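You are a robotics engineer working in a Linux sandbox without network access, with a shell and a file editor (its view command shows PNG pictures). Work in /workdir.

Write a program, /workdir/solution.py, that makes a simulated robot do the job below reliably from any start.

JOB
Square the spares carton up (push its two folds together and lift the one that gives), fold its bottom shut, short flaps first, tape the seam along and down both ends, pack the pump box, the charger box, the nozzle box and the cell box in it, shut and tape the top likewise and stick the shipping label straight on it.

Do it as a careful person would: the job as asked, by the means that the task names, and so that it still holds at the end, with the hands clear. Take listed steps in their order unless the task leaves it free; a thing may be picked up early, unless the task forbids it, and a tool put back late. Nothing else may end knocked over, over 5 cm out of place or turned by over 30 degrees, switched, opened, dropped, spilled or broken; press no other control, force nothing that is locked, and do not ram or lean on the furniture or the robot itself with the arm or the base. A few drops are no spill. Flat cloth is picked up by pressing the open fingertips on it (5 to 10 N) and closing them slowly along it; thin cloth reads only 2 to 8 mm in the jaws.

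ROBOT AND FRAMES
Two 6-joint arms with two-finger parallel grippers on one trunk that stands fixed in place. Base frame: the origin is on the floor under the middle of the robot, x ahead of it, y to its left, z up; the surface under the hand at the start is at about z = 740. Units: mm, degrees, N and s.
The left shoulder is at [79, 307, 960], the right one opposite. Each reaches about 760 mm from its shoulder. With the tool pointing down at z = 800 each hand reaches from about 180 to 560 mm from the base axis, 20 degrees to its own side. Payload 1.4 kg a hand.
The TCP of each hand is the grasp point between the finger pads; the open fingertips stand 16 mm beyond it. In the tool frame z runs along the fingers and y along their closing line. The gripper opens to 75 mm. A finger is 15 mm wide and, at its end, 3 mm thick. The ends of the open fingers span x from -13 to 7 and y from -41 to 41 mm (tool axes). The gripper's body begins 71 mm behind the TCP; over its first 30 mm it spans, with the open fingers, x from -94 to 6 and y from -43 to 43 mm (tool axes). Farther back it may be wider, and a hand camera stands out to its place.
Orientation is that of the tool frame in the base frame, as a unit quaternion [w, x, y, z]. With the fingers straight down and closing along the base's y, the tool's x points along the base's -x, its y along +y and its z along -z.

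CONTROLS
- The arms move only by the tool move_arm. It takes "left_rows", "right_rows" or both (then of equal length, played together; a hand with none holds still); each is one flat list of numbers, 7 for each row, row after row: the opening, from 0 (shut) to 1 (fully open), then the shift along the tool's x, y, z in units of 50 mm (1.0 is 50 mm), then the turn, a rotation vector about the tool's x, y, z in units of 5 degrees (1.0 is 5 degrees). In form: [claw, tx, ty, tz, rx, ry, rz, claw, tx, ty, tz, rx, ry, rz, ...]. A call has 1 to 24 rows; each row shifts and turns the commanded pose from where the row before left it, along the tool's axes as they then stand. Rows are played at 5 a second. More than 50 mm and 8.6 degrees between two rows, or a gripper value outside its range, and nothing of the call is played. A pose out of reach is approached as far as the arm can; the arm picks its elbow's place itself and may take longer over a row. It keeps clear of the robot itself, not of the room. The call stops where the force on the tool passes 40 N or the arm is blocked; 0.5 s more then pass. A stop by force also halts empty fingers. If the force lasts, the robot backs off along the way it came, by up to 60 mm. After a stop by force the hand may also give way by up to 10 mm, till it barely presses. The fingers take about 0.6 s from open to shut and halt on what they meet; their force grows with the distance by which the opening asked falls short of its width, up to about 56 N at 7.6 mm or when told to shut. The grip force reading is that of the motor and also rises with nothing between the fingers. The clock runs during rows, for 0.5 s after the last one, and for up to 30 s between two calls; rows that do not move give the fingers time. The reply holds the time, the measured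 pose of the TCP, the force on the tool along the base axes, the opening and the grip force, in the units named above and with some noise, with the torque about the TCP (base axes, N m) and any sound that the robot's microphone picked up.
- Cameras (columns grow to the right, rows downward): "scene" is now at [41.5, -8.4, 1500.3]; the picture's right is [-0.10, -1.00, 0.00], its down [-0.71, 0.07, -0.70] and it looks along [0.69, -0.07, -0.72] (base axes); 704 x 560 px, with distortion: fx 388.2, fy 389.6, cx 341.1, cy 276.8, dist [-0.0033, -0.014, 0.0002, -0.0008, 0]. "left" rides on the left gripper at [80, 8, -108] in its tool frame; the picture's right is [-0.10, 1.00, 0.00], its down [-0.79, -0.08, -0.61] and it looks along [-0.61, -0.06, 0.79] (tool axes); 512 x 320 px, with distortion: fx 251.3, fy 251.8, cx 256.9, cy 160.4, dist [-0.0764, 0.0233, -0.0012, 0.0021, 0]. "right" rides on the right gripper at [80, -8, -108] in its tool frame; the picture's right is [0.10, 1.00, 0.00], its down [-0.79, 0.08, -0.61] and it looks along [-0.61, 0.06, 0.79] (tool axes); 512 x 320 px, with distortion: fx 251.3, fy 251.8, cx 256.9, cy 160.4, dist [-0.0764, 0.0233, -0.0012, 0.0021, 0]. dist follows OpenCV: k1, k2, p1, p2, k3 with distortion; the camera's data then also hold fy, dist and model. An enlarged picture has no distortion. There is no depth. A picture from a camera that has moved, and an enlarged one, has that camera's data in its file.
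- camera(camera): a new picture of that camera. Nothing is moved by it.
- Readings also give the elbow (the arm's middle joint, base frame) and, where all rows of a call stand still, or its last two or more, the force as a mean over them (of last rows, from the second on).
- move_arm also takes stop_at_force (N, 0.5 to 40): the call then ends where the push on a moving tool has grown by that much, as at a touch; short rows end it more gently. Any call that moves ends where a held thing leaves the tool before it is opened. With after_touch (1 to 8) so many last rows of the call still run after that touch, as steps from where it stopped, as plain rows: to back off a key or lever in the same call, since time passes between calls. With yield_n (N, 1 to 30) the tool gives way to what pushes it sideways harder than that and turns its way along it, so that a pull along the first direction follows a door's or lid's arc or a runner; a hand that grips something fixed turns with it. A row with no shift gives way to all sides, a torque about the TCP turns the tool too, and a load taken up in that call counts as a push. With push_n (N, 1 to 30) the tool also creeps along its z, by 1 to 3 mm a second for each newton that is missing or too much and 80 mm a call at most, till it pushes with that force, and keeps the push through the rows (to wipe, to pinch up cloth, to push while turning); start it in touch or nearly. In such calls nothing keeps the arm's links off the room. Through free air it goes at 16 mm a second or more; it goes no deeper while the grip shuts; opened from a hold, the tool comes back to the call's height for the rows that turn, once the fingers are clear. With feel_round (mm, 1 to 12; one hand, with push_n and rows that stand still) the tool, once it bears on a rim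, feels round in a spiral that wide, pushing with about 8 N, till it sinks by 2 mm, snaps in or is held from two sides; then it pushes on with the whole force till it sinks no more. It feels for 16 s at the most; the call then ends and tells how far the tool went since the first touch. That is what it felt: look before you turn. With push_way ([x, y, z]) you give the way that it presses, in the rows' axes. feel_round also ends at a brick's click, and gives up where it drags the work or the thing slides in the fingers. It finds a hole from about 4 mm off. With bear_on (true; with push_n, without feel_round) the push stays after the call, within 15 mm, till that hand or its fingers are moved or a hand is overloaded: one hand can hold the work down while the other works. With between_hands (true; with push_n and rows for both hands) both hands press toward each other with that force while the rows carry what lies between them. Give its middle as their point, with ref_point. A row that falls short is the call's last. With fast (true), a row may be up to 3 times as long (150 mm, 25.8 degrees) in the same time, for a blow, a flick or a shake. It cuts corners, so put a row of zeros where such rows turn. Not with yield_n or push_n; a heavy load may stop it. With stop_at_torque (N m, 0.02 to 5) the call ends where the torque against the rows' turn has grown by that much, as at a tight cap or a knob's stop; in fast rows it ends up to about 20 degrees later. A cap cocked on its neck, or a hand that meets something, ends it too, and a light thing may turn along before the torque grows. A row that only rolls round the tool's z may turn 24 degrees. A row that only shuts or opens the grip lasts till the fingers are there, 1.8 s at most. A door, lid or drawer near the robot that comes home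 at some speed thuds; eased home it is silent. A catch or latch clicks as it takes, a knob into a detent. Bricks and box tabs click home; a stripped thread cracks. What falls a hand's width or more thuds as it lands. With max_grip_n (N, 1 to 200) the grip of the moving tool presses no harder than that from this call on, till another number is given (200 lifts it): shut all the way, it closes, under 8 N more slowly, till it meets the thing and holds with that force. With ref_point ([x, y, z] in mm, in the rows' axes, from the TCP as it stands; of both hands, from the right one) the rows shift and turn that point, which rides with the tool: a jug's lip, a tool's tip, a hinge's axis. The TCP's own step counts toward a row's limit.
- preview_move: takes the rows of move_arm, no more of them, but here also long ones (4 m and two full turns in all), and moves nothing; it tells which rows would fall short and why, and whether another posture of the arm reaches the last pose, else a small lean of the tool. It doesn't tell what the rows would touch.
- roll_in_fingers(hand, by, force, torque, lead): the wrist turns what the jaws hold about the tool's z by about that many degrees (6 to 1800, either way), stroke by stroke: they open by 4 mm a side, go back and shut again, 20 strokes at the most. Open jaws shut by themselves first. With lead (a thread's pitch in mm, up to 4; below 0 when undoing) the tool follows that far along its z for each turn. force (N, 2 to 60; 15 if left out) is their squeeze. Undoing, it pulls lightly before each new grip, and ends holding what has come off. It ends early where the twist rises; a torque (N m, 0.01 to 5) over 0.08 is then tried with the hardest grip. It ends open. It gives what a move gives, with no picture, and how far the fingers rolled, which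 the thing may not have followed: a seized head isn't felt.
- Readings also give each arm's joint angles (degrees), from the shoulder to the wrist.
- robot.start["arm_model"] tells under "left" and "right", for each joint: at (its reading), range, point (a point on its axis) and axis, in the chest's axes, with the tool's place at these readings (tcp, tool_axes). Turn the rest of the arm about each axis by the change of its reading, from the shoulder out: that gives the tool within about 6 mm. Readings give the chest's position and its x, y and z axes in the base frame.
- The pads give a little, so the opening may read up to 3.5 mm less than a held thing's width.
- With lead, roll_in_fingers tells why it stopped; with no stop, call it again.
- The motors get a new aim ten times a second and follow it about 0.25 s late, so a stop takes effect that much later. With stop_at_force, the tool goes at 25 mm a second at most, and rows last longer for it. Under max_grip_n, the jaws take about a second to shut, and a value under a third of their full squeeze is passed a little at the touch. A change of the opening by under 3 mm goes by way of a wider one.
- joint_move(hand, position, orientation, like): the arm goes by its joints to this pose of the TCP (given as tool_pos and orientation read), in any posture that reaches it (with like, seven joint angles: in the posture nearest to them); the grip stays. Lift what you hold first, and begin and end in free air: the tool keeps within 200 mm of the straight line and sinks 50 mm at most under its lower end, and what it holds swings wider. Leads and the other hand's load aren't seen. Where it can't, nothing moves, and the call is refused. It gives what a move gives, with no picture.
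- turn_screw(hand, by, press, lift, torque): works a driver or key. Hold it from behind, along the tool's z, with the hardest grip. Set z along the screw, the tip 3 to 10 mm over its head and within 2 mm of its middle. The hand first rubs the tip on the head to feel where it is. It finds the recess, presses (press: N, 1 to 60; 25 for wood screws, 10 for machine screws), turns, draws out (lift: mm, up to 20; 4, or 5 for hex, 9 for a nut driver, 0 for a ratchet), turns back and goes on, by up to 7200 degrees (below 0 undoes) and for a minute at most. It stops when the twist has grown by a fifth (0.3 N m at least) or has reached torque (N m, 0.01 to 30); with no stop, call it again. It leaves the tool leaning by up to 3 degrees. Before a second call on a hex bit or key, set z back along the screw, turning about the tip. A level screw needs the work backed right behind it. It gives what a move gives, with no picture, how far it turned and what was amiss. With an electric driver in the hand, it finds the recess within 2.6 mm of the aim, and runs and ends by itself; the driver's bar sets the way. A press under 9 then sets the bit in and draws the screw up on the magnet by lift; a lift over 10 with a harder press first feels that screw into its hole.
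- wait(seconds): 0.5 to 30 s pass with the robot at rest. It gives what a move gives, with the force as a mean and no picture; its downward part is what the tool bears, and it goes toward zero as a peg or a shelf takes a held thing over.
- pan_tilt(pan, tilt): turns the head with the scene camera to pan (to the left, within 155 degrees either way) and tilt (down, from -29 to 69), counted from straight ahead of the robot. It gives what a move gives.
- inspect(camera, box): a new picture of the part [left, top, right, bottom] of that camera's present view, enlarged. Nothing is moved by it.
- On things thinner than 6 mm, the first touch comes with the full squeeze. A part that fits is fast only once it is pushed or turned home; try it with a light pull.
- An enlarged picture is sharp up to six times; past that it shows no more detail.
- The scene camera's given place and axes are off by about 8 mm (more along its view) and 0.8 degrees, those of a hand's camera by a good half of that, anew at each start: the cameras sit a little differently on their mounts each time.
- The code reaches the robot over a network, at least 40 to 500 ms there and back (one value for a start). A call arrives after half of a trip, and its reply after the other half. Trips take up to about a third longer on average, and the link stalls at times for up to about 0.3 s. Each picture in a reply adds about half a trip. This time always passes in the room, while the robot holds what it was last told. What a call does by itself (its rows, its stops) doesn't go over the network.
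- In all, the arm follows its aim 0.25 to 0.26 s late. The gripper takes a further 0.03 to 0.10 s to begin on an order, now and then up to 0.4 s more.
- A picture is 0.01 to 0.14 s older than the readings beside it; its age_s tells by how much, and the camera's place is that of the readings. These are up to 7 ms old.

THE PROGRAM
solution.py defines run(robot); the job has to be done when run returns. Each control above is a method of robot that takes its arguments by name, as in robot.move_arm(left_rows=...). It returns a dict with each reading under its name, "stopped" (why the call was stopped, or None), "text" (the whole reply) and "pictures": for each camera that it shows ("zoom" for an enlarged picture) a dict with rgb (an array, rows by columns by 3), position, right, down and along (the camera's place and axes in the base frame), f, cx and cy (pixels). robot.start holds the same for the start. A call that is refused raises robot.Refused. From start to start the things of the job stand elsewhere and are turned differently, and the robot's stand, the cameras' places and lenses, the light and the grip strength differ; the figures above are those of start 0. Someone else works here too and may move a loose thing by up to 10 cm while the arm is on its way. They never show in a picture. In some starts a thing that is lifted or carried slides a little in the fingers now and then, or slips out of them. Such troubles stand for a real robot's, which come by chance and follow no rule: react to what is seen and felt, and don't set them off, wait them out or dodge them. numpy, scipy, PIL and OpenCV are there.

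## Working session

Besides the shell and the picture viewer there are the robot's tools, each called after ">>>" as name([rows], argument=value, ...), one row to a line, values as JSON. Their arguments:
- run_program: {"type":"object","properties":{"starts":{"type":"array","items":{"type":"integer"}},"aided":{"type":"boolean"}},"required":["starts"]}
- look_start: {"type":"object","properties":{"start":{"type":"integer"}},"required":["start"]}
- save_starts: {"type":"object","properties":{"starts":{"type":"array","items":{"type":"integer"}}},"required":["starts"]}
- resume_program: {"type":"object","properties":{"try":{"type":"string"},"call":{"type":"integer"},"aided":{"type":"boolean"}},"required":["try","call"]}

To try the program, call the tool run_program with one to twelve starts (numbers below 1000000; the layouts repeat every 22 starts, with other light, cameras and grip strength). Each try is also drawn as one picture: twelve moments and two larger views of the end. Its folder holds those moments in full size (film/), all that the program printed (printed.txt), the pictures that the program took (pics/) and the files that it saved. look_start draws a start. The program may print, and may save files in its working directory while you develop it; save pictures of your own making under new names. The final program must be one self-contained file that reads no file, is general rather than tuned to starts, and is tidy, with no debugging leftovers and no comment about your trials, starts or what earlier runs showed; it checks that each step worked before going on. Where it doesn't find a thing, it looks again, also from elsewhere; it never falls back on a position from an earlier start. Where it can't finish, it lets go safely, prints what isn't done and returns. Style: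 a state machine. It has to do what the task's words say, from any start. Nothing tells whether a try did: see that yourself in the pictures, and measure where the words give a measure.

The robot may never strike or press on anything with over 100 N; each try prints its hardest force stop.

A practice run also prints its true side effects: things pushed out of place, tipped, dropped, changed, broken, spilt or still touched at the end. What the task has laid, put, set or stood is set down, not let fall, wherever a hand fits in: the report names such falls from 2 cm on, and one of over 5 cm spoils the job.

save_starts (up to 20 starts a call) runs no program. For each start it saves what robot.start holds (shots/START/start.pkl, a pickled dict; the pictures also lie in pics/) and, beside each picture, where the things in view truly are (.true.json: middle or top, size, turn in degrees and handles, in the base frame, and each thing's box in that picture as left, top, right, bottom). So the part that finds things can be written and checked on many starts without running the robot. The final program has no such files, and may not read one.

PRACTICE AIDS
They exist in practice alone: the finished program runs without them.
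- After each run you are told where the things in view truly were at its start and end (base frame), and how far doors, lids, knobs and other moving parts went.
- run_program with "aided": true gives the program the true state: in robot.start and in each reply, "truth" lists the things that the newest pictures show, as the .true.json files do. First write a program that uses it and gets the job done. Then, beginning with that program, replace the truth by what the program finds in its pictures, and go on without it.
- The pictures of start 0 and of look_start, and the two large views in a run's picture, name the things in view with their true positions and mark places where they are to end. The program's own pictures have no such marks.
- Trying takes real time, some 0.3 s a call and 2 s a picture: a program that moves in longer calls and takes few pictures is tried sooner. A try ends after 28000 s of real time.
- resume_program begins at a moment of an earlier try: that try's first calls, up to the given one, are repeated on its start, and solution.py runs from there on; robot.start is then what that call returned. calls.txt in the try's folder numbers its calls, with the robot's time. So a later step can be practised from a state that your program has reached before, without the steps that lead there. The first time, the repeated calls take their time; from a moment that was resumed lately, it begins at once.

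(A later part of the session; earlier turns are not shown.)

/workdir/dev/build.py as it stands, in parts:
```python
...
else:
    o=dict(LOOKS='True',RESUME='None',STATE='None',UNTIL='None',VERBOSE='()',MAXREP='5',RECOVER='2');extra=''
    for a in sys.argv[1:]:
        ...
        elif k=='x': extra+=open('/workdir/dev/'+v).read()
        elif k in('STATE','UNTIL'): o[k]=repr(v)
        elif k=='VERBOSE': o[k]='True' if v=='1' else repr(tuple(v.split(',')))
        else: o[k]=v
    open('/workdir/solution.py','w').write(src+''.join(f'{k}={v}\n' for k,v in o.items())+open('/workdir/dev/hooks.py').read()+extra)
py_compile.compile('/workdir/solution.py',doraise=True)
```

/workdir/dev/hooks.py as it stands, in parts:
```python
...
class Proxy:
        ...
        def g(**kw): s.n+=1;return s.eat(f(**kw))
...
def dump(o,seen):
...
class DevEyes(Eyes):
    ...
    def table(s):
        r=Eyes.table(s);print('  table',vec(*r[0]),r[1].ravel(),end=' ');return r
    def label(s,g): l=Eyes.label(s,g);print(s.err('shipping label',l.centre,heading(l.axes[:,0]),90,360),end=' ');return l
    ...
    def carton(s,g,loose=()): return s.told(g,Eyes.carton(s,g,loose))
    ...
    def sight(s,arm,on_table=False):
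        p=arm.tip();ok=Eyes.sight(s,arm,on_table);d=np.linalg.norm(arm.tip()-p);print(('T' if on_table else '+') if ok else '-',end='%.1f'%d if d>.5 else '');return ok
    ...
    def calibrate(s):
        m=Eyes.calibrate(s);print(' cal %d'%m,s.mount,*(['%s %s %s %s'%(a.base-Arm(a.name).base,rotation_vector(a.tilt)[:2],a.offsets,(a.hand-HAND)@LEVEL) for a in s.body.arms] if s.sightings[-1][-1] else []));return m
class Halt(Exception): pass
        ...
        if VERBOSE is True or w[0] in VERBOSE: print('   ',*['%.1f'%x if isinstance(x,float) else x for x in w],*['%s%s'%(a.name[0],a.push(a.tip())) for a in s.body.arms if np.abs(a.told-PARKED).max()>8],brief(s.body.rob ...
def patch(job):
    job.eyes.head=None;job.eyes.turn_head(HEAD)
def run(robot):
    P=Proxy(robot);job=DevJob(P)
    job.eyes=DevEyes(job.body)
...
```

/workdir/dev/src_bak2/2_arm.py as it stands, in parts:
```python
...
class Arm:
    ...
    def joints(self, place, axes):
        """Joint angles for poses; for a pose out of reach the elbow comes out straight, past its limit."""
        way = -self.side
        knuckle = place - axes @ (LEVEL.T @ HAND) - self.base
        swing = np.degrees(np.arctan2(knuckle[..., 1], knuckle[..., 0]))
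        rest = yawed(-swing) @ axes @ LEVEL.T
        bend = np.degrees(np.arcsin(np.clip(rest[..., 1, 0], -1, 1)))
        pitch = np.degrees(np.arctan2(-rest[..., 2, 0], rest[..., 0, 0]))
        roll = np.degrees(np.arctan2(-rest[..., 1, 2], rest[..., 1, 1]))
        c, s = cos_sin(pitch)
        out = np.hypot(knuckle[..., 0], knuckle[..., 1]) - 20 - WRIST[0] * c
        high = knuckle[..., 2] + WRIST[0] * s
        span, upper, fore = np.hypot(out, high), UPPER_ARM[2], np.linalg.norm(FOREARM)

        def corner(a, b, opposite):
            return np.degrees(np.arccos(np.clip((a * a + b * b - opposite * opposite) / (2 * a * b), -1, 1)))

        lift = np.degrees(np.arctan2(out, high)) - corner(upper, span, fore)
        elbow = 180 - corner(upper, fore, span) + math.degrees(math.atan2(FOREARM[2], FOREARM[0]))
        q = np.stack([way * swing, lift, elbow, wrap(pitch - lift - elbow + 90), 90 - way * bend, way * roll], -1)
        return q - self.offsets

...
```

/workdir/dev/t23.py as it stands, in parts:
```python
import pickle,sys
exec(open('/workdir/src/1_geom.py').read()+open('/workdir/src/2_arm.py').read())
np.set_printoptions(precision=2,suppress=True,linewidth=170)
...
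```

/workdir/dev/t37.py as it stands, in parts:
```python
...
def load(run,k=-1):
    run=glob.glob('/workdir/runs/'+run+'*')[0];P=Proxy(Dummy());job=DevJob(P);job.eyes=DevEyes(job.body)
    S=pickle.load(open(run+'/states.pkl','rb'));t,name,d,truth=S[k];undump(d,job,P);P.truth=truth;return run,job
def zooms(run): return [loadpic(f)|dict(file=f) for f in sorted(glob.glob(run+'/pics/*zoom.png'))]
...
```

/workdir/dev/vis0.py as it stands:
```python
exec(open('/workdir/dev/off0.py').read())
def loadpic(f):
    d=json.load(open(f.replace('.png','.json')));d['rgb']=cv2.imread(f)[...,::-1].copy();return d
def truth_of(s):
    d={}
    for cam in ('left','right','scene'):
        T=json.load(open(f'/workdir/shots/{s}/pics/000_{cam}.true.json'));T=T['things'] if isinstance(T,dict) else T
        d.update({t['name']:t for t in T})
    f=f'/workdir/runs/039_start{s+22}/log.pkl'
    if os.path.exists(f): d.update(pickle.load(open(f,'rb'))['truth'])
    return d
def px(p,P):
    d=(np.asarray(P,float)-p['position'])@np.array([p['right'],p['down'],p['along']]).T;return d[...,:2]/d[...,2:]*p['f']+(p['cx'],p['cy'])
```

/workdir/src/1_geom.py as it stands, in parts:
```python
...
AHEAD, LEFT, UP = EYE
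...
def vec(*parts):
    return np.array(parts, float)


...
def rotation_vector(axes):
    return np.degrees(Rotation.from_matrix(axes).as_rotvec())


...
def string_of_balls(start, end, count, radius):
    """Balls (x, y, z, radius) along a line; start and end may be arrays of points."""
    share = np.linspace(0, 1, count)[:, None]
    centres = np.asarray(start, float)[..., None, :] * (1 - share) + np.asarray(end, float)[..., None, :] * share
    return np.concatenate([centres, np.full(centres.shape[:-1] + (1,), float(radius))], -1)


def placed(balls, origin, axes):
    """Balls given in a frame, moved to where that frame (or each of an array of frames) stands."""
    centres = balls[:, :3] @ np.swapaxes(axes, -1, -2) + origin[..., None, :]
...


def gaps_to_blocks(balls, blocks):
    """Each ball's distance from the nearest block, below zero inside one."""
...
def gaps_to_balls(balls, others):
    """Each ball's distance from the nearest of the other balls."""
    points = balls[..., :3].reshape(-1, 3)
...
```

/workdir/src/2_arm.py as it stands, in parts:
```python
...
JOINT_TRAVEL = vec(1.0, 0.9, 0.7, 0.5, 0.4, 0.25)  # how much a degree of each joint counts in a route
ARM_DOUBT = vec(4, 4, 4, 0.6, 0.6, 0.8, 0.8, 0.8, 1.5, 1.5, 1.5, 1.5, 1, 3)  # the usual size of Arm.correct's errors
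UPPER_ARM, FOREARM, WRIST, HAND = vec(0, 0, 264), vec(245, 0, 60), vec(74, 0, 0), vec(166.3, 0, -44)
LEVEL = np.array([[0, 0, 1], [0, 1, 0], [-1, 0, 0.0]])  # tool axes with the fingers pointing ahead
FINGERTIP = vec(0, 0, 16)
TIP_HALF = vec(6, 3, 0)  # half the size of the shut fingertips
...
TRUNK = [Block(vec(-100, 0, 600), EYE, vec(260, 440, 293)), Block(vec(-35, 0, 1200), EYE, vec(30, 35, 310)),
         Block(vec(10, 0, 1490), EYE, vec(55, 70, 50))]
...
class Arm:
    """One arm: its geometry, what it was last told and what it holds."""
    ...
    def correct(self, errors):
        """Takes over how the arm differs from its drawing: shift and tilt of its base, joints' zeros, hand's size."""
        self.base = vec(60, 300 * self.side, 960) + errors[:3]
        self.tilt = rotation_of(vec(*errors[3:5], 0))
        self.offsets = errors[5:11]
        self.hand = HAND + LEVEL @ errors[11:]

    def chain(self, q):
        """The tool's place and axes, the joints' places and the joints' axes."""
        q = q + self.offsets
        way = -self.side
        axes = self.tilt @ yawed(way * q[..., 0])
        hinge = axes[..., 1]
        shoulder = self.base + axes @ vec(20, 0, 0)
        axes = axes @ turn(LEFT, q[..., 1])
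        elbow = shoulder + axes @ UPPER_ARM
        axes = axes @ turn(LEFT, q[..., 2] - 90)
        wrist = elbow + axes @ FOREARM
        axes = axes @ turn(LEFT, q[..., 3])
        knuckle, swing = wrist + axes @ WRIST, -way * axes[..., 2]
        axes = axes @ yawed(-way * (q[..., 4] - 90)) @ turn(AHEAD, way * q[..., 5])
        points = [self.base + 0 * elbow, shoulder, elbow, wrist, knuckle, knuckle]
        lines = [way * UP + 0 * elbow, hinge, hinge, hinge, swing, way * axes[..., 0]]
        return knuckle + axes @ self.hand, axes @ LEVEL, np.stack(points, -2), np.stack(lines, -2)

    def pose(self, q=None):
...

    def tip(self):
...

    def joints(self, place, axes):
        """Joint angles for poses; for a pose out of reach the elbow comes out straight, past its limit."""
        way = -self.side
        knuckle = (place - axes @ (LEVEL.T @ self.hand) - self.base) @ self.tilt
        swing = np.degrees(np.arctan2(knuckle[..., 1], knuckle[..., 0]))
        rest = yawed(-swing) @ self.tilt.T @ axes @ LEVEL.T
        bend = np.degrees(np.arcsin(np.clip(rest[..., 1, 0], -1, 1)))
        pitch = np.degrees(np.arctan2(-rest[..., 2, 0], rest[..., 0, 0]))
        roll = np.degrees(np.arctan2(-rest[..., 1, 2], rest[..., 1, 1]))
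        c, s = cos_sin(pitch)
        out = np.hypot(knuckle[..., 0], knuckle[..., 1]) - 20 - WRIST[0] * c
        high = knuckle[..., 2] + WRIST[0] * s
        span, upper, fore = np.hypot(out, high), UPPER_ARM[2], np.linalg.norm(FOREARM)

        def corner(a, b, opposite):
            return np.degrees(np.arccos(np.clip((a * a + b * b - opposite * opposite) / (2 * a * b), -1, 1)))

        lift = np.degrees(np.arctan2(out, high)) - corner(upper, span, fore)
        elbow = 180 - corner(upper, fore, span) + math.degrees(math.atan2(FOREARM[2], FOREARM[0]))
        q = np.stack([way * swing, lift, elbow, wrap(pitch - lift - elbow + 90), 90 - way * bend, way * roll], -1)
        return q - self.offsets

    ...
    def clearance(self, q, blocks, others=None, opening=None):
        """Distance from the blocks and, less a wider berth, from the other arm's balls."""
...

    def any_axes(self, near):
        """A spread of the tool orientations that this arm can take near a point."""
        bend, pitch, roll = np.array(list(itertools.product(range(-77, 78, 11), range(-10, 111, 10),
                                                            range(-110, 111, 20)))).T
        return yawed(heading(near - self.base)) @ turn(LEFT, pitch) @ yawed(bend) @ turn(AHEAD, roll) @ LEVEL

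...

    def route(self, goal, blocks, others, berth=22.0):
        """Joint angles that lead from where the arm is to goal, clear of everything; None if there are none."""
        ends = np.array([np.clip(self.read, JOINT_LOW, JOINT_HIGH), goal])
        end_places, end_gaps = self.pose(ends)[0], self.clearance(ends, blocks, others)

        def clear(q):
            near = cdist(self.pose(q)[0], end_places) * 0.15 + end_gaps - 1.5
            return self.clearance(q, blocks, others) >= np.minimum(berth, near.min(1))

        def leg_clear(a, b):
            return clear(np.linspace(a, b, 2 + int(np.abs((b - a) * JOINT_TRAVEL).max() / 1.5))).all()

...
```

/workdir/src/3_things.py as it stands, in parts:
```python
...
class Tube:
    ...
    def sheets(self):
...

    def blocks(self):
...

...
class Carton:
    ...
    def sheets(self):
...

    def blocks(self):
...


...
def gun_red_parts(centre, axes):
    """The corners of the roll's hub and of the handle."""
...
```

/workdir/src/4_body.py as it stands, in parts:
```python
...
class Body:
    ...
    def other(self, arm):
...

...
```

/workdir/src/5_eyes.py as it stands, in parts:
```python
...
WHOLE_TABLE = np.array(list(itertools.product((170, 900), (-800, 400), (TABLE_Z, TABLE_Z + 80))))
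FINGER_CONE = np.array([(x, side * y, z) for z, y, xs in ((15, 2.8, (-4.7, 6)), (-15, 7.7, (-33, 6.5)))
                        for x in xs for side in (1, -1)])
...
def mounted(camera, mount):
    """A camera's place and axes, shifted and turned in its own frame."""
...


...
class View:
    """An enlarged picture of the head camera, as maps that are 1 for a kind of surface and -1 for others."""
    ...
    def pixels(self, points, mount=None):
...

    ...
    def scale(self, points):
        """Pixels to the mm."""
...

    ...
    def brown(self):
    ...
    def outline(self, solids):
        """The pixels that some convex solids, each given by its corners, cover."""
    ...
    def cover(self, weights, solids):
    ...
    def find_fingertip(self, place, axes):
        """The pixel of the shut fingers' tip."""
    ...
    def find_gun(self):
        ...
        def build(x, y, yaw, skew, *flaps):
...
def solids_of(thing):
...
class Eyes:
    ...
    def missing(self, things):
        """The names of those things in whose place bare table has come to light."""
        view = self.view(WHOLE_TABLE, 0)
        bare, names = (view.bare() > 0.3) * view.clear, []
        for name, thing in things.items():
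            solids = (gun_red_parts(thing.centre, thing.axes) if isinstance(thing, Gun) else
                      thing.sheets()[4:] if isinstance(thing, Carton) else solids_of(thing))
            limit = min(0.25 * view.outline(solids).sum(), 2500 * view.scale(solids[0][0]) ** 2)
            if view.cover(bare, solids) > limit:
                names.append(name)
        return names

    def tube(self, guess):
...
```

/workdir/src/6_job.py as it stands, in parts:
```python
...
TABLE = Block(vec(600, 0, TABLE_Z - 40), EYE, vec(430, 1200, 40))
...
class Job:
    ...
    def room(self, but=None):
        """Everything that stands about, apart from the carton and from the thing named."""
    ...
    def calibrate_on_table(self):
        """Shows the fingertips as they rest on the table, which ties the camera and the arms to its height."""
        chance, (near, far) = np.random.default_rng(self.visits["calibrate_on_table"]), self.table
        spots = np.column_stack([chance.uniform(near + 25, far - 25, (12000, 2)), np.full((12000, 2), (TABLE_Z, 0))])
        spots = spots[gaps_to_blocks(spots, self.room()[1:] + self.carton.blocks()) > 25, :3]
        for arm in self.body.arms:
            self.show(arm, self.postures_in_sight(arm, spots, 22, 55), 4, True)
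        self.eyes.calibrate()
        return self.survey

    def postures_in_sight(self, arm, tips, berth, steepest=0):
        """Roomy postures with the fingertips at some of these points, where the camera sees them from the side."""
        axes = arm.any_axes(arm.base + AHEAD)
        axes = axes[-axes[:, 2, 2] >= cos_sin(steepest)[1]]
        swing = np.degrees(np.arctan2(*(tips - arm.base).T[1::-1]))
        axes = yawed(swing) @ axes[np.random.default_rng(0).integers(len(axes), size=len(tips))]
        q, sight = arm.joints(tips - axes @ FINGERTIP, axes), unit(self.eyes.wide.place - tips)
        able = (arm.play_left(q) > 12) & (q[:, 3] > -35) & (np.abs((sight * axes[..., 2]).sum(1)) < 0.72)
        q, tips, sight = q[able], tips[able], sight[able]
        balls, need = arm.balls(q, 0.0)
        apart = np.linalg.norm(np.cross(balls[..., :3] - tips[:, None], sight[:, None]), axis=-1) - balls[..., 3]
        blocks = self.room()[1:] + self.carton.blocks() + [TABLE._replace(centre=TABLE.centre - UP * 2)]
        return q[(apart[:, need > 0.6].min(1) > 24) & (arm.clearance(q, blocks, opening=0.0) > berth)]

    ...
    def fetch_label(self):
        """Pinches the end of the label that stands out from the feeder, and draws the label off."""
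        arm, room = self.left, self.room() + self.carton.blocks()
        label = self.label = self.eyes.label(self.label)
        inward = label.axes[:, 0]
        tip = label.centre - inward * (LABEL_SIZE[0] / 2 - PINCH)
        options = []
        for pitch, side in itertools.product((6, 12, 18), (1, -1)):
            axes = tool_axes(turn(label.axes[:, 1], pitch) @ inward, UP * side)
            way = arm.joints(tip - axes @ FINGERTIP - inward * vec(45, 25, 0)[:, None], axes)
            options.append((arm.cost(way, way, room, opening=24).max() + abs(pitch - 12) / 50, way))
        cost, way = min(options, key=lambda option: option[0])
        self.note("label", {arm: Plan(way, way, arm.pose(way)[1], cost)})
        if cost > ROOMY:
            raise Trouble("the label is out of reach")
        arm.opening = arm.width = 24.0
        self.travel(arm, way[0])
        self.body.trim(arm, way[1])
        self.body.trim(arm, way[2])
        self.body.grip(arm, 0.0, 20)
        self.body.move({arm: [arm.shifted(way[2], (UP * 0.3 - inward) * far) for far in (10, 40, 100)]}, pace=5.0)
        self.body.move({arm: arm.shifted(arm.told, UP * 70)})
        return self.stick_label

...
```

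>>> run_program(starts=[18,0,6,9], aided=true)

```text
start 18: the program ran to its end; ended at 285 s after 214 calls; force stops 0; side effects: none; picture: runs/065_start18/film.png
truly, at the start (base frame, mm): spares carton middle [425.0, -50.0, 742.0], turned -90.0 degrees; pump box middle [311.0, 191.0, 757.0], turned 59.0 degrees; spares carton inside top [380.0, -50.0, 828.0], turned -90.0 degrees; charger box middle [534.0, 256.0, 757.0], turned 55.0 degrees; nozzle box middle [419.0, 256.0, 754.0], turned 120.0 degrees; cell box middle [472.0, 149.0, 751.0], turned -112.0 degrees; shipping label middle [665.0, 160.0, 815.0], turned -90.0 degrees; spares carton front bottom flap middle [331.0, -50.0, 742.0], turned to 0.0 degrees (shut 90.0, open 0.0); spares carton left bottom flap middle [335.0, -15.0, 749.0], turned to 0.0 degrees (shut 90.0, open 0.0); spares carton back bottom flap middle [331.0, -220.0, 752.0], turned to 0.0 degrees (shut 90.0, open 0.0); spares carton left wall middle [425.0, -15.0, 749.0], turned to 2.0 degrees (shut 90.0, open 0.0); spares carton back wall middle [425.0, -220.0, 752.0], turned to 178.0 degrees (shut 90.0, open 0.0); spares carton front top flap middle [519.0, -50.0, 742.0], turned to 0.0 degrees (shut 90.0, open 0.0); spares carton left top flap middle [515.0, -15.0, 749.0], turned to 0.0 degrees (shut 90.0, open 0.0); spares carton back top flap middle [519.0, -220.0, 752.0], turned to 0.0 degrees (shut 90.0, open 0.0); folded teal t-shirt middle [307.0, 496.0, 769.0], turned -89.0 degrees
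truly, at the end (base frame, mm): spares carton middle [425.0, -50.0, 742.0], turned -90.0 degrees; pump box middle [311.0, 191.0, 757.0], turned 59.0 degrees; spares carton inside top [380.0, -50.0, 828.0], turned -90.0 degrees; charger box middle [534.0, 256.0, 757.0], turned 55.0 degrees; nozzle box middle [419.0, 256.0, 754.0], turned 120.0 degrees; cell box middle [472.0, 149.0, 751.0], turned -112.0 degrees; shipping label middle [665.0, 160.0, 815.0], turned -90.0 degrees; folded teal t-shirt middle [307.0, 496.0, 769.0], turned -89.0 degrees; folded teal t-shirt middle [315.0, 487.0, 749.0], turned -91.0 degrees
truly, parts that move: spares carton front bottom flap turns from 90 (shut) to 0 (open) degrees: 0 at the start, 0 to 0 on the way, 0 at the end; spares carton left bottom flap turns from 90 (shut) to 0 (open) degrees: 0 at the start, 0 to 0 on the way, 0 at the end; spares carton back bottom flap turns from 90 (shut) to 0 (open) degrees: 0 at the start, 0 to 0 on the way, 0 at the end; spares carton left wall turns from 90 (shut) to 0 (open) degrees: 2 at the start, 2 to 2 on the way, 2 at the end; spares carton back wall turns from 90 (shut) to 0 (open) degrees: 178 at the start, 178 to 178 on the way, 178 at the end; spares carton front top flap turns from 90 (shut) to 0 (open) degrees: 0 at the start, 0 to 0 on the way, 0 at the end; spares carton left top flap turns from 90 (shut) to 0 (open) degrees: 0 at the start, 0 to 0 on the way, 0 at the end; spares carton back top flap turns from 90 (shut) to 0 (open) degrees: 0 at the start, 0 to 0 on the way, 0 at the end
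== start 0 == survey 6   table [ 583.7 -136.6    0.9] [ 239.1 -596.6  581.1  319.5] shi(-14 -4 0)   see tube [417.  -53.4] yaw 0.6 ang 0.5 err [-8 -3  1 -1] red[492 -457 12] pum(-11 -5 1) cha(-15 -1 0) noz(-12 -5 0) cel(-11 -5 0)
== calibrate_in_air 24 ++++++++++++++++0.6+1.0+1.4+1.2+++++0.9++-+0.6+ cal 28 [ 1.9 -2.1  1.5  0.2  0.1  0.7]
== survey 165   table [ 590.3 -141.2   -0.1] [ 244.3 -597.   587.7  320. ] shi(-3 -7 -0)   see tube [424.2 -53.9] yaw -0.3 ang 0.5 err [-1 -4  0 -1]
red[493 -460 11] pum(-1 -5 -0) cha(-2 -7 -1) noz(-1 -6 -0) cel(-2 -6 -0)
== calibrate_on_table 165 -TTTTT0.5TTT cal 35 [ 3.5 -3.6  1.4  0.  -0.1  0.8] [-3.1  3.1 -2.5] [ 0.1 -0.1] [-0.   0.2 -0.1 -0.6 -1.8  0.3] [-0.6 -0.2 -2.8] [ 1.4 -0.4  0.2] [ 0.3 -0.5] [-0.2  0.7  0.5  0.7  0.9 -0.4] [-0.8 -0.2 -3. ]
== survey 277   table [ 588.2 -140.1   -0.3] [ 243.1 -593.6  585.7  322.4] shi(-4 -6 -0)   see tube [422.7 -52.9] yaw -0.2 ang 0.7 err [-2 -3  0 -1]
red[491 -457 11] pum(-2 -3 0) cha(-2 -5 -0) noz(-2 -4 -1) cel(-3 -4 -0)

start 0: the program ran to its end; ended at 268 s after 203 calls; force stops 0; side effects: none; picture: runs/065_start0/film.png
truly, at the start (base frame, mm): spares carton middle [475.0, -250.0, 742.0], turned -90.0 degrees; pump box middle [453.0, 39.0, 757.0], turned 179.0 degrees; spares carton inside top [430.0, -250.0, 828.0], turned -90.0 degrees; charger box middle [632.0, 42.0, 757.0], turned -110.0 degrees; nozzle box middle [601.0, -76.0, 754.0], turned -162.0 degrees; cell box middle [438.0, -69.0, 751.0], turned 41.0 degrees; shipping label middle [715.0, -40.0, 815.0], turned -90.0 degrees; folded teal t-shirt middle [357.0, 296.0, 769.0], turned -89.0 degrees; spares carton left bottom flap middle [385.0, -215.0, 749.0], turned to 0.0 degrees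 (shut 90.0, open 0.0); spares carton front bottom flap middle [381.0, -250.0, 742.0], turned to 0.0 degrees (shut 90.0, open 0.0); folded teal t-shirt middle [365.0, 287.0, 749.0], turned -91.0 degrees; spares carton left wall middle [475.0, -215.0, 749.0], turned to 2.0 degrees (shut 90.0, open 0.0); spares carton back bottom flap middle [381.0, -420.0, 752.0], turned to 0.0 degrees (shut 90.0, open 0.0); spares carton back wall middle [475.0, -420.0, 752.0], turned to 178.0 degrees (shut 90.0, open 0.0); spares carton left top flap middle [565.0, -215.0, 749.0], turned to 0.0 degrees (shut 90.0, open 0.0); spares carton front top flap middle [569.0, -250.0, 742.0], turned to 0.0 degrees (shut 90.0, open 0.0)
truly, at the end (base frame, mm): spares carton middle [475.0, -250.0, 742.0], turned -90.0 degrees; pump box middle [453.0, 39.0, 757.0], turned 179.0 degrees; spares carton inside top [430.0, -250.0, 828.0], turned -90.0 degrees; charger box middle [632.0, 42.0, 757.0], turned -110.0 degrees; nozzle box middle [601.0, -76.0, 754.0], turned -162.0 degrees; cell box middle [438.0, -69.0, 751.0], turned 41.0 degrees; shipping label middle [715.0, -40.0, 815.0], turned -90.0 degrees; spares carton back bottom flap middle [381.0, -420.0, 752.0], turned to 0.0 degrees (shut 90.0, open 0.0); folded teal t-shirt middle [357.0, 296.0, 769.0], turned -89.0 degrees
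truly, parts that move: spares carton left bottom flap turns from 90 (shut) to 0 (open) degrees: 0 at the start, 0 to 0 on the way, 0 at the end; spares carton front bottom flap turns from 90 (shut) to 0 (open) degrees: 0 at the start, 0 to 0 on the way, 0 at the end; spares carton left wall turns from 90 (shut) to 0 (open) degrees: 2 at the start, 2 to 2 on the way, 2 at the end; spares carton back bottom flap turns from 90 (shut) to 0 (open) degrees: 0 at the start, 0 to 0 on the way, 0 at the end; spares carton back wall turns from 90 (shut) to 0 (open) degrees: 178 at the start, 178 to 178 on the way, 178 at the end; spares carton left top flap turns from 90 (shut) to 0 (open) degrees: 0 at the start, 0 to 0 on the way, 0 at the end; spares carton front top flap turns from 90 (shut) to 0 (open) degrees: 0 at the start, 0 to 0 on the way, 0 at the end; spares carton back top flap turns from 90 (shut) to 0 (open) degrees: 0 at the start, 0 to 0 on the way, 0 at the end
== start 0 == survey 6   table [ 634.  -338.6    0.3] [ 287.8 -795.1  631.2  115.2] shi(-13 -8 -0)   see tube [ 468.3 -256.1] yaw 0.4 ang 0.0 err [-7 -6  0 -2] red[538 -657 12] pum(-8 -8 -0) cha(-16 -7 1) noz(-10 -8 -1) cel(-9 -7 -1)
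== calibrate_in_air 24   missing ['carton']
  see tube [ 468.4 -256.7] yaw 0.4 ang 0.0 err [-7 -7  0 -2]
+++-+++0.5+-+++++++++++++++++++++ cal 26 [ 2.3 -1.5 -2.9  0.2 -0.6 -0.1]
== survey 165   table [ 642.1 -332.6    0.4] [ 293.2 -788.4  639.2  123. ] shi(-6 0 0)   see tube [ 474.2 -250.3] yaw 0.7 ang 0.0 err [-1  0  1 -2]
red[546 -651 12] pum(-5 -1 0) cha(-5 -1 0) noz(-4 -1 0) cel(-4 -1 0)
== calibrate_on_table 165 TTT0.9TT0.7TT cal 32 [ 2.  -3.9 -6.1 -0.2 -0.7 -0.1] [ 6.9  0.5 -1.1] [0.8 0.1] [-0.8 -0.2  0.8  2.8 -1.1  0.8] [-2.3 -0.5 -3. ] [-9.4  0.9 -1.6] [ 0.1 -0.6] [ 0.7  0.3  0.5 -1.8  1.3 -0.7] [-0.4 -0.5 -3. ]
== survey 260   table [ 638.  -330.6    0.3] [ 290.  -785.9  635.2  125.5] shi(-8 2 0)   see tube [ 471.  -248.9] yaw 0.5 ang 0.0 err [-4  1  0 -2]
red[540 -649 14] pum(-7 1 0) cha(-8 1 1) noz(-7 2 0) cel(-7 1 -0)

start 6: the program ran to its end; ended at 272 s after 196 calls; force stops 0; side effects: none; picture: runs/065_start6/film.png
truly, at the start (base frame, mm): spares carton middle [518.0, -122.0, 742.0], turned -94.0 degrees; pump box middle [439.0, 80.0, 757.0], turned 39.0 degrees; spares carton inside top [474.0, -120.0, 828.0], turned -94.0 degrees; charger box middle [633.0, 194.0, 757.0], turned -26.0 degrees; nozzle box middle [587.0, 93.0, 754.0], turned 65.0 degrees; cell box middle [483.0, 203.0, 751.0], turned 35.0 degrees; shipping label middle [745.0, 181.0, 815.0], turned -97.0 degrees; spares carton left bottom flap middle [431.0, -82.0, 749.0], turned to 0.0 degrees (shut 90.0, open 0.0); spares carton front bottom flap middle [425.0, -116.0, 742.0], turned to 0.0 degrees (shut 90.0, open 0.0); folded teal t-shirt middle [407.0, 446.0, 769.0], turned -89.0 degrees; folded teal t-shirt middle [415.0, 437.0, 749.0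], turned -91.0 degrees; spares carton back bottom flap middle [414.0, -286.0, 752.0], turned to 0.0 degrees (shut 90.0, open 0.0); spares carton left wall middle [521.0, -87.0, 749.0], turned to 2.0 degrees (shut 90.0, open 0.0); spares carton back wall middle [508.0, -292.0, 752.0], turned to 178.0 degrees (shut 90.0, open 0.0); spares carton left top flap middle [610.0, -93.0, 749.0], turned to 0.0 degrees (shut 90.0, open 0.0); spares carton front top flap middle [612.0, -128.0, 742.0], turned to 0.0 degrees (shut 90.0, open 0.0)
truly, at the end (base frame, mm): spares carton middle [518.0, -122.0, 742.0], turned -94.0 degrees; pump box middle [439.0, 80.0, 757.0], turned 39.0 degrees; spares carton inside top [474.0, -120.0, 828.0], turned -94.0 degrees; charger box middle [633.0, 194.0, 757.0], turned -26.0 degrees; nozzle box middle [587.0, 93.0, 754.0], turned 65.0 degrees; cell box middle [483.0, 203.0, 751.0], turned 35.0 degrees; shipping label middle [745.0, 181.0, 815.0], turned -97.0 degrees; folded teal t-shirt middle [407.0, 446.0, 769.0], turned -89.0 degrees; folded teal t-shirt middle [415.0, 437.0, 749.0], turned -91.0 degrees
truly, parts that move: spares carton left bottom flap turns from 90 (shut) to 0 (open) degrees: 0 at the start, 0 to 0 on the way, 0 at the end; spares carton front bottom flap turns from 90 (shut) to 0 (open) degrees: 0 at the start, 0 to 0 on the way, 0 at the end; spares carton back bottom flap turns from 90 (shut) to 0 (open) degrees: 0 at the start, 0 to 0 on the way, 0 at the end; spares carton left wall turns from 90 (shut) to 0 (open) degrees: 2 at the start, 2 to 2 on the way, 2 at the end; spares carton back wall turns from 90 (shut) to 0 (open) degrees: 178 at the start, 178 to 178 on the way, 178 at the end; spares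 carton left top flap turns from 90 (shut) to 0 (open) degrees: 0 at the start, 0 to 0 on the way, 0 at the end; spares carton front top flap turns from 90 (shut) to 0 (open) degrees: 0 at the start, 0 to 0 on the way, 0 at the end; spares carton back top flap turns from 90 (shut) to 0 (open) degrees: 0 at the start, 0 to 0 on the way, 0 at the end
== start 0 == survey 7   table [ 657.2 -163.3   -1. ] [ 326.2 -623.7  654.7  281.4] shi(-18 4 -0)   see tube [ 502.5 -116. ] yaw -3.8 ang 0.0 err [-15   6   0  -2] red[546 -471 361] pum(-15 6 -1) cha(-15 4 -0) noz(-17 5 -2) cel(-15 6 -1)
== calibrate_in_air 9 +++0.8+0.6++++++++0.6++++++0.8+0.6+++++++0.7++ cal 26 [ 2.3 -4.7  5.5  0.6  0.5 -0.1]
== survey 150   table [ 674.5 -180.4   -0.8] [ 339.8 -643.5  672.1  268.2] shi(-1 -9 -0)   see tube [ 517.6 -128.2] yaw -4.1 ang 0.7 err [ 0 -6  0 -1]
red[563 -490 -0] pum(-1 -6 -1) cha(0 -8 -1) noz(-1 -7 -1) cel(0 -7 -1)
== calibrate_on_table 150 TT-TTTT0.7TT cal 33 [  3.3 -10.7   3.3   0.1   0.4  -0. ] [-6.2  2.4 -0.5] [ 0.3 -0. ] [ 0.4  0.1 -0.2 -1.8 -1.2 -0.3] [-1.2  0.1 -2.2] [ 1.3  0.4 -3.3] [-0.  -0.2] [-0.5  0.2 -0.   1.5  0.3 -1.5] [-0.8 -0.9 -3. ]
== survey 265   table [ 671.5 -178.6   -1. ] [ 337.3 -642.1  669.   270.5] shi(-3 -8 -0)   see tube [ 514.9 -127.6] yaw -4.3 ang 1.0 err [-3 -6  0 -1]
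red[559 -480 -7] pum(-2 -5 -1) cha(-1 -7 -1) noz(-3 -6 -1) cel(-2 -5 -1)

start 9: the program ran to its end; ended at 233 s after 142 calls; force stops 0; side effects: none; picture: runs/065_start9/film.png
truly, at the start (base frame, mm): pump box middle [515.0, -22.0, 757.0], turned -8.0 degrees; spares carton inside top [454.0, -201.0, 828.0], turned -95.0 degrees; charger box middle [648.0, -14.0, 757.0], turned 31.0 degrees; nozzle box middle [414.0, 59.0, 754.0], turned -49.0 degrees; cell box middle [587.0, 92.0, 751.0], turned -128.0 degrees; shipping label middle [773.0, 66.0, 815.0], turned -94.0 degrees; spares carton front bottom flap middle [405.0, -197.0, 742.0], turned to 0.0 degrees (shut 90.0, open 0.0); spares carton left bottom flap middle [412.0, -162.0, 749.0], turned to 0.0 degrees (shut 90.0, open 0.0); folded teal t-shirt middle [407.0, 346.0, 769.0], turned -89.0 degrees; spares carton back bottom flap middle [390.0, -366.0, 752.0], turned to 0.0 degrees (shut 90.0, open 0.0); folded teal t-shirt middle [415.0, 337.0, 749.0], turned -91.0 degrees; spares carton left wall middle [502.0, -170.0, 749.0], turned to 2.0 degrees (shut 90.0, open 0.0); spares carton back wall middle [484.0, -374.0, 752.0], turned to 178.0 degrees (shut 90.0, open 0.0); spares carton left top flap middle [591.0, -178.0, 749.0], turned to 0.0 degrees (shut 90.0, open 0.0); spares carton front top flap middle [592.0, -213.0, 742.0], turned to 0.0 degrees (shut 90.0, open 0.0); spares carton back top flap middle [577.0, -383.0, 752.0], turned to 0.0 degrees (shut 90.0, open 0.0)
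truly, at the end (base frame, mm): pump box middle [515.0, -22.0, 757.0], turned -8.0 degrees; spares carton inside top [454.0, -201.0, 828.0], turned -95.0 degrees; charger box middle [648.0, -14.0, 757.0], turned 31.0 degrees; nozzle box middle [414.0, 59.0, 754.0], turned -49.0 degrees; cell box middle [587.0, 92.0, 751.0], turned -128.0 degrees; shipping label middle [773.0, 66.0, 815.0], turned -94.0 degrees; folded teal t-shirt middle [415.0, 337.0, 749.0], turned -91.0 degrees; folded teal t-shirt middle [407.0, 346.0, 769.0], turned -89.0 degrees; spares carton left bottom flap middle [412.0, -162.0, 749.0], turned to 0.0 degrees (shut 90.0, open 0.0); spares carton left wall middle [502.0, -170.0, 749.0], turned to 2.0 degrees (shut 90.0, open 0.0); spares carton front bottom flap middle [405.0, -197.0, 742.0], turned to 0.0 degrees (shut 90.0, open 0.0); spares carton left top flap middle [591.0, -178.0, 749.0], turned to 0.0 degrees (shut 90.0, open 0.0); label feeder middle [799.0, 65.0, 777.0], turned -94.0 degrees; spares carton front top flap middle [592.0, -213.0, 742.0], turned to 0.0 degrees (shut 90.0, open 0.0)
truly, parts that move: spares carton front bottom flap turns from 90 (shut) to 0 (open) degrees: 0 at the start, 0 to 0 on the way, 0 at the end; spares carton left bottom flap turns from 90 (shut) to 0 (open) degrees: 0 at the start, 0 to 0 on the way, 0 at the end; spares carton back bottom flap turns from 90 (shut) to 0 (open) degrees: 0 at the start, 0 to 0 on the way, 0 at the end; spares carton left wall turns from 90 (shut) to 0 (open) degrees: 2 at the start, 2 to 2 on the way, 2 at the end; spares carton back wall turns from 90 (shut) to 0 (open) degrees: 178 at the start, 178 to 178 on the way, 178 at the end; spares carton left top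 flap turns from 90 (shut) to 0 (open) degrees: 0 at the start, 0 to 0 on the way, 0 at the end; spares carton front top flap turns from 90 (shut) to 0 (open) degrees: 0 at the start, 0 to 0 on the way, 0 at the end; spares carton back top flap turns from 90 (shut) to 0 (open) degrees: 0 at the start, 0 to 0 on the way, 0 at the end
== start 0 == survey 7   table [ 688.5 -293.7    0.6] [ 335.7 -736.8  686.   167.7] shi(-13 -9 0)   see tube [ 492.3 -210.5] yaw -4.8 ang 0.0 err [-7 -5  0 -2] red[654 -633 12] pum(-9 -7 0) cha(-10 -8 -1) noz(-7 -7 -1) cel(-9 -9 -0)
== calibrate_in_air 10   missing ['carton']
  see tube [ 492.2 -209.4] yaw -4.7 ang 0.0 err [-7 -4  0 -2]
++3.7++++++++++++++0.7-0.7++++++++0.7+0.8+++0.7 cal 27 [-5.3 -4.6  6.5  0.7 -0.1  0.3]
== survey 184   table [ 711.6 -291.     0.2] [ 353.3 -735.5  709.   171.6] shi(13 -6 0)   see tube [ 511.6 -207.9] yaw -5.0 ang 0.0 err [13 -3  0 -2]
red[675 -635 11] pum(11 -4 0) cha(12 -5 -1) noz(13 -3 -1) cel(13 -6 -1)
== calibrate_on_table 184   missing ['carton']
  see tube [ 511.7 -208.4] yaw -5.0 ang 0.0 err [13 -3  0 -2]
  missing ['carton']
calibrate_on_table: the carton is no longer where it was
== calibrate_on_table 210   missing ['carton']
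  see tube [ 512.1 -207.2] yaw -5.1 ang 0.0 err [13 -2  0 -2]
  missing ['carton']
calibrate_on_table: the carton is no longer where it was
== calibrate_on_table 226   missing ['carton']
  see tube [ 511.9 -206.9] yaw -5.1 ang 0.0 err [13 -2  0 -2]
  missing ['carton']
calibrate_on_table: the carton is no longer where it was
HALT
```

```bash
cd /workdir; cat > dev/t44.py <<'E'
exec(open('/workdir/dev/t37.py').read().split("if __name__")[0])
out=[]
for r in sys.argv[1:]:
    run,job=load(r,3);E=job.eyes;z=[z for z in zooms(run) if z['f']<700][-1];v=View(z,E.mount,E.tone);print(E.tone,z['f'])
    m=v.outline(job.carton.sheets())>0;w=v.outline([np.array(list(itertools.product((job.table[0,0]+20,job.table[1,0]-20),(job.table[0,1]+20,job.table[1,1]-20),(740,))))])>0
    np.set_printoptions(precision=3)
    for n,a in(('warmth',v.warmth),('red',v.red),('blue',v.blue),('light',v.light)): print(n,np.percentile(a[m],(10,50,90)),np.percentile(a[w&~m&(v.brown()>0)],(10,50,90)))
    c=np.s_[130:400,80:560];out.append(np.hstack([z['rgb'][c],cv2.cvtColor(np.uint8(np.clip(v.warmth[c]*1500+60,0,255)),cv2.COLOR_GRAY2RGB)]))
cv2.imwrite('/tmp/m.png',np.vstack(out)[...,::-1])
E
python3 dev/t44.py 065_start9 065_start0 065_start6
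```

```text
(0.011207914352416998, -0.04678886413574218, 4.539858341217041) 355.4
warmth [0.021 0.06  0.069] [-0.006  0.008  0.039]
red [0.176 0.226 0.235] [0.133 0.154 0.2  ]
blue [-0.385 -0.367 -0.338] [-0.357 -0.325 -0.292]
light [-0.379 -0.202 -0.141] [-0.343 -0.032  0.078]
(-0.03428449630737304, 0.037458724975585944, 4.74630069732666) 374.9
warmth [0.046 0.061 0.073] [-0.002  0.009  0.039]
red [0.208 0.225 0.235] [0.136 0.153 0.211]
blue [-0.378 -0.363 -0.341] [-0.351 -0.32  -0.289]
light [-0.328 -0.204 -0.145] [-0.366  0.011  0.128]
(0.03921995162963868, -0.03210514068603515, 4.632315635681152) 358.9
warmth [0.026 0.064 0.074] [-0.004  0.007  0.056]
red [0.176 0.231 0.241] [0.131 0.151 0.27 ]
blue [-0.386 -0.369 -0.333] [-0.361 -0.319 -0.285]
light [-0.312 -0.167 -0.101] [-0.401  0.007  0.133]
```

View /tmp/m.png

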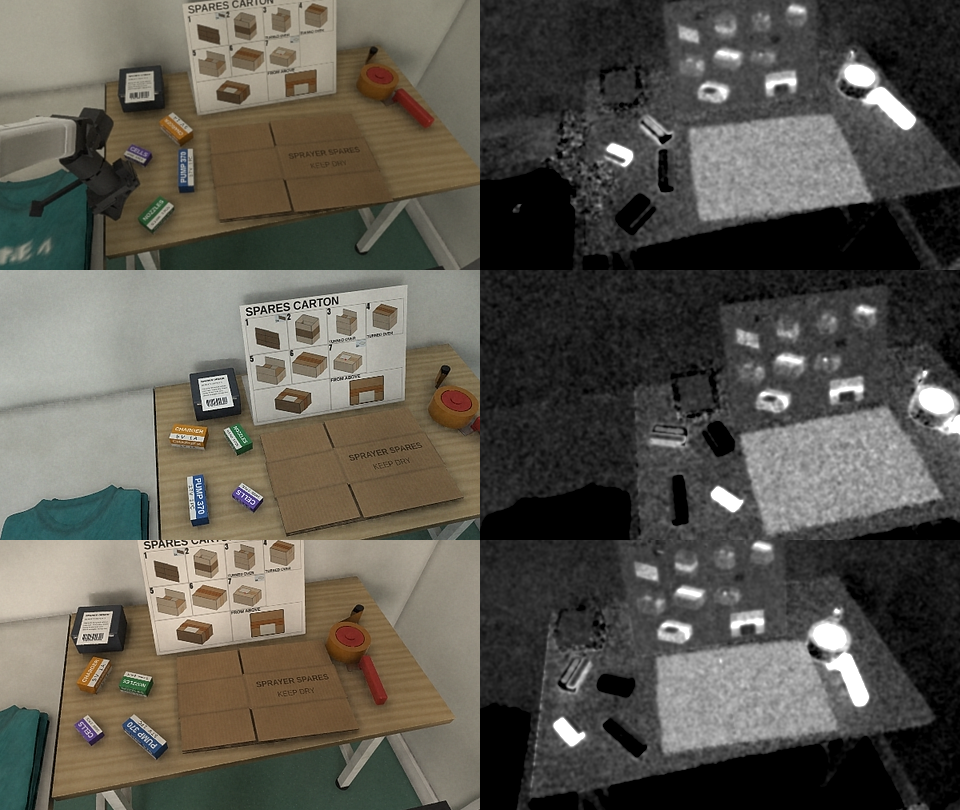

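```bash
cd /workdir; cat > dev/t45.py <<'E'
exec(open('/workdir/dev/t37.py').read().split("if __name__")[0])
run,job=load(sys.argv[1]);E=job.eyes;g=job.lying['gun'];out=[]
for z in zooms(run):
    if 700<z['f']<1500 and np.linalg.norm(px(z,g.centre)-(352,280))<90:
        v=View(z,E.mount,E.tone);f,u=v.find_gun();im=z['rgb'].copy();print(z['file'][-12:],f.centre,f.yaw,u)
        for s in gun_red_parts(f.centre,f.axes): cv2.polylines(im,[cv2.convexHull((v.pixels(s)*16).astype(np.int32))],True,(255,255,0),1,cv2.LINE_AA,4)
        out.append(cv2.resize(im,None,fx=.55,fy=.55,interpolation=cv2.INTER_AREA))
cv2.imwrite('/tmp/m.png',np.hstack(out[-3:])[...,::-1])
E
python3 dev/t45.py 065_start6
```

```text
015_zoom.png [ 560.  -488.7  769. ] 360.1453449886726 0.9576678370471612
136_zoom.png [ 559.9 -488.4  769. ] 360.2654732112649 0.9576634325618208
223_zoom.png [ 559.1 -480.5  769. ] -6.64513297634608 0.9447453300709734
```

View /tmp/m.png

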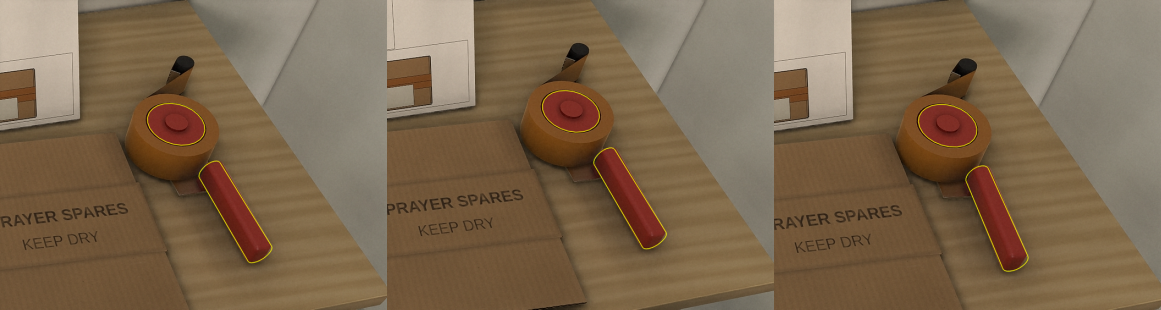

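```bash
cd /workdir; python3 - <<'E'
p='/workdir/src/2_arm.py';s=open(p).read()
s=s.replace("vec(4, 4, 4, 0.6, 0.6, 0.8, 0.8, 0.8, 1.5, 1.5, 1.5, 1.5, 1, 3)","vec(5, 5, 4, 0.5, 0.5, 0.8, 0.8, 0.8, 1.8, 1.8, 1.5)")
s=s.replace("FINGERTIP = vec(0, 0, 16)","FINGERTIP = vec(0, 0, 13.5)")
s=s.replace('''drawing: shift and tilt of its base, joints' zeros, hand's size."""''','''drawing: its base's shift and tilt, its joints' zeros."""''')
s=s.replace('''        self.offsets = errors[5:11]
        self.hand = HAND + LEVEL @ errors[11:]
''','''        self.offsets = errors[5:]
''').replace("self.hand,","HAND,").replace("LEVEL.T @ self.hand","LEVEL.T @ HAND")
s=s.replace('''    def any_axes(self, near):''','''    def berth(self, q, blocks, others):
        """Like clearance, but the plain distance of any part, the fingertips too."""
        tips = string_of_balls(FINGERTIP - LEFT * self.width / 2, FINGERTIP + LEFT * self.width / 2, 2, 5)
        balls = np.concatenate([self.balls(q)[0], placed(tips, *self.pose(q))], -2)
        return np.minimum(gaps_to_blocks(balls, list(blocks) + TRUNK), gaps_to_balls(balls, others) - 15).min(-1)

    def any_axes(self, near):''')
s=s.replace("def route(self, goal, blocks, others, berth=22.0):","def route(self, goal, blocks, others):")
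s=s.replace("self.pose(ends)[0], self.clearance(ends, blocks, others)","self.pose(ends)[0], self.berth(ends, blocks, others)")
s=s.replace("return self.clearance(q, blocks, others) >= np.minimum(berth, near.min(1))","return self.berth(q, blocks, others) >= np.minimum(22, near.min(1))")
open(p,'w').write(s)
p='/workdir/src/5_eyes.py';s=open(p).read()
s=s.replace("((15, 2.8, (-4.7, 6)), (-15, 7.7, (-33, 6.5)))","((12.2, 2.8, (-5.7, 5)), (-18, 7.7, (-34, 5.5)))")
s=s.replace('''        view = self.view(WHOLE_TABLE, 0)
        bare, names = (view.bare() > 0.3) * view.clear, []
        for name, thing in things.items():
            solids = (gun_red_parts(thing.centre, thing.axes) if isinstance(thing, Gun) else
                      thing.sheets()[4:] if isinstance(thing, Carton) else solids_of(thing))
            limit = min(0.25 * view.outline(solids).sum(), 2500 * view.scale(solids[0][0]) ** 2)
            if view.cover(bare, solids) > limit:
                names.append(name)
        return names
''','''        shapes = {name: gun_red_parts(thing.centre, thing.axes) if isinstance(thing, Gun) else
                  thing.sheets()[4:] if isinstance(thing, Carton) else solids_of(thing) for name, thing in things.items()}
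        view = self.view(np.vstack(sum(shapes.values(), [])), 20)
        bare = cv2.erode((view.bare() > 0.3) * view.clear, np.ones((5, 5)))
        return [name for name, solids in shapes.items()
                if view.cover(bare, solids) > min(0.2 * view.outline(solids).sum(), 2500 * view.scale(solids[0][0]) ** 2)]
''')
open(p,'w').write(s)
p='/workdir/src/6_job.py';s=open(p).read()
s=s.replace('''        blocks = self.room()[1:] + self.carton.blocks() + [TABLE._replace(centre=TABLE.centre - UP * 2)]
        return q[(apart[:, need > 0.6].min(1) > 24) & (arm.clearance(q, blocks, opening=0.0) > berth)]''','''        q = q[(apart[:, need > 0.6].min(1) > 24) & (arm.clearance(q, [TABLE]) > 22)]
        return q[arm.berth(q, self.room()[1:] + self.carton.blocks(), self.body.other(arm).balls()[0]) > berth]''')
s=s.replace("self.postures_in_sight(arm, spots, 22, 55)","self.postures_in_sight(arm, spots, 18, 55)")
s=s.replace("tip = label.centre - inward","tip = label.centre - inward")
open(p,'w').write(s)
p='/workdir/dev/hooks.py';s=open(p).read()
s=s.replace("'%s %s %s %s'%(a.base-Arm(a.name).base,rotation_vector(a.tilt)[:2],a.offsets,(a.hand-HAND)@LEVEL)","'%s %s %s'%(a.base-Arm(a.name).base,rotation_vector(a.tilt)[:2],a.offsets)")
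s=s.replace("""def patch(job):
""","""def patch(job):
    if CALFROM:
        d=pickle.load(open(CALFROM,'rb'));job.eyes.sightings=[(getattr(job.body,s[0]),*s[1:]) for s in d];job.eyes.calibrate()
""")
open(p,'w').write(s)
p='/workdir/dev/build.py';s=open(p).read()
s=s.replace("LOOKS='True',","LOOKS='True',CALFROM='None',").replace("('STATE','UNTIL')","('STATE','UNTIL','CALFROM')")
open(p,'w').write(s)
E
cat > dev/t46.py <<'E'
exec(open('/workdir/dev/t37.py').read().split("if __name__")[0])
for r in sys.argv[1:]:
    run,job=load(r);Z=[z for z in zooms(run) if z['f']>1500];E=job.eyes;old=E.sightings;E.sightings=[];T=job.body.robot.truth
    for k,(arm,q,given,ray,on) in enumerate(old):
        p,R=Arm(arm.name).pose(q);tip=p+R@FINGERTIP
        z=min(Z,key=lambda z:np.linalg.norm(px(z,tip)-(352,280)))
        v=View(z,np.zeros(6),E.tone);pix,sure=v.find_fingertip(p,R)
        if sure>.8: E.sightings.append((arm,q,given,(pix-v.centre)/v.focal,on))
    E.calibrate();res=[]
    for arm,q,given,ray,on in E.sightings:
        p,R=arm.pose(q);tip=p+R@FINGERTIP;c,A=mounted(given,E.mount);l=(tip-c)@A;res.append([*(l[:2]-ray*l[2]),(tip[2]-np.abs(R[2])@TIP_HALF-740)*on])
    print(len(old),np.sqrt((np.array(res)**2).mean(0)),np.abs(res).max(0))
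    pickle.dump([(s[0].name,*s[1:]) for s in E.sightings],open(run+'/sight.pkl','wb'))
E
python3 dev/t46.py 065_start18 065_start0 065_start6; python3 dev/build.py at=064:pack CALFROM=/workdir/runs/065_start18/sight.pkl VERBOSE=grip,set,load,pump UNTIL=fold_short MAXREP=12 RECOVER=1
```

```text
 cal 34 [ 2.3 -4.2  0.4 -0.  -0.1  0.7] [-4.2  3.4 -2. ] [ 0.1 -0. ] [-0.1  0.1 -0.1 -0.6 -1.8  0.7] [ 1.3 -0.3  0.5] [ 0.3 -0.4] [-0.1  0.6  0.4  0.7  0.9 -0.6]
35 [1.4 0.8 0.2] [4.1 2.  0.9]
 cal 32 [ 2.3 -4.7 -7.7 -0.2 -0.6  0.1] [ 7.5  1.8 -1.8] [0.6 0.1] [-0.7 -0.1  0.4  3.1 -1.7  1.1] [-11.1   0.8  -0.6] [ 0.1 -0.5] [ 0.5  0.3  0.5 -1.9  1.3 -1.2]
32 [1.3 0.9 0.2] [4.2 2.5 0.9]
 cal 31 [ 2.8 -8.   3.4  0.2  0.3 -0.1] [-7.6  2.3 -0.1] [ 0.2 -0. ] [ 0.3  0.2 -0.1 -1.7 -1.1 -0.5] [ 1.   1.4 -3.7] [-0.1 -0.2] [-0.4  0.2  0.   1.5  0.4 -2.5]
33 [1.3 0.9 0.3] [2.9 2.  1.5]
resume 064_start18 call 519 977.8 977.8
```

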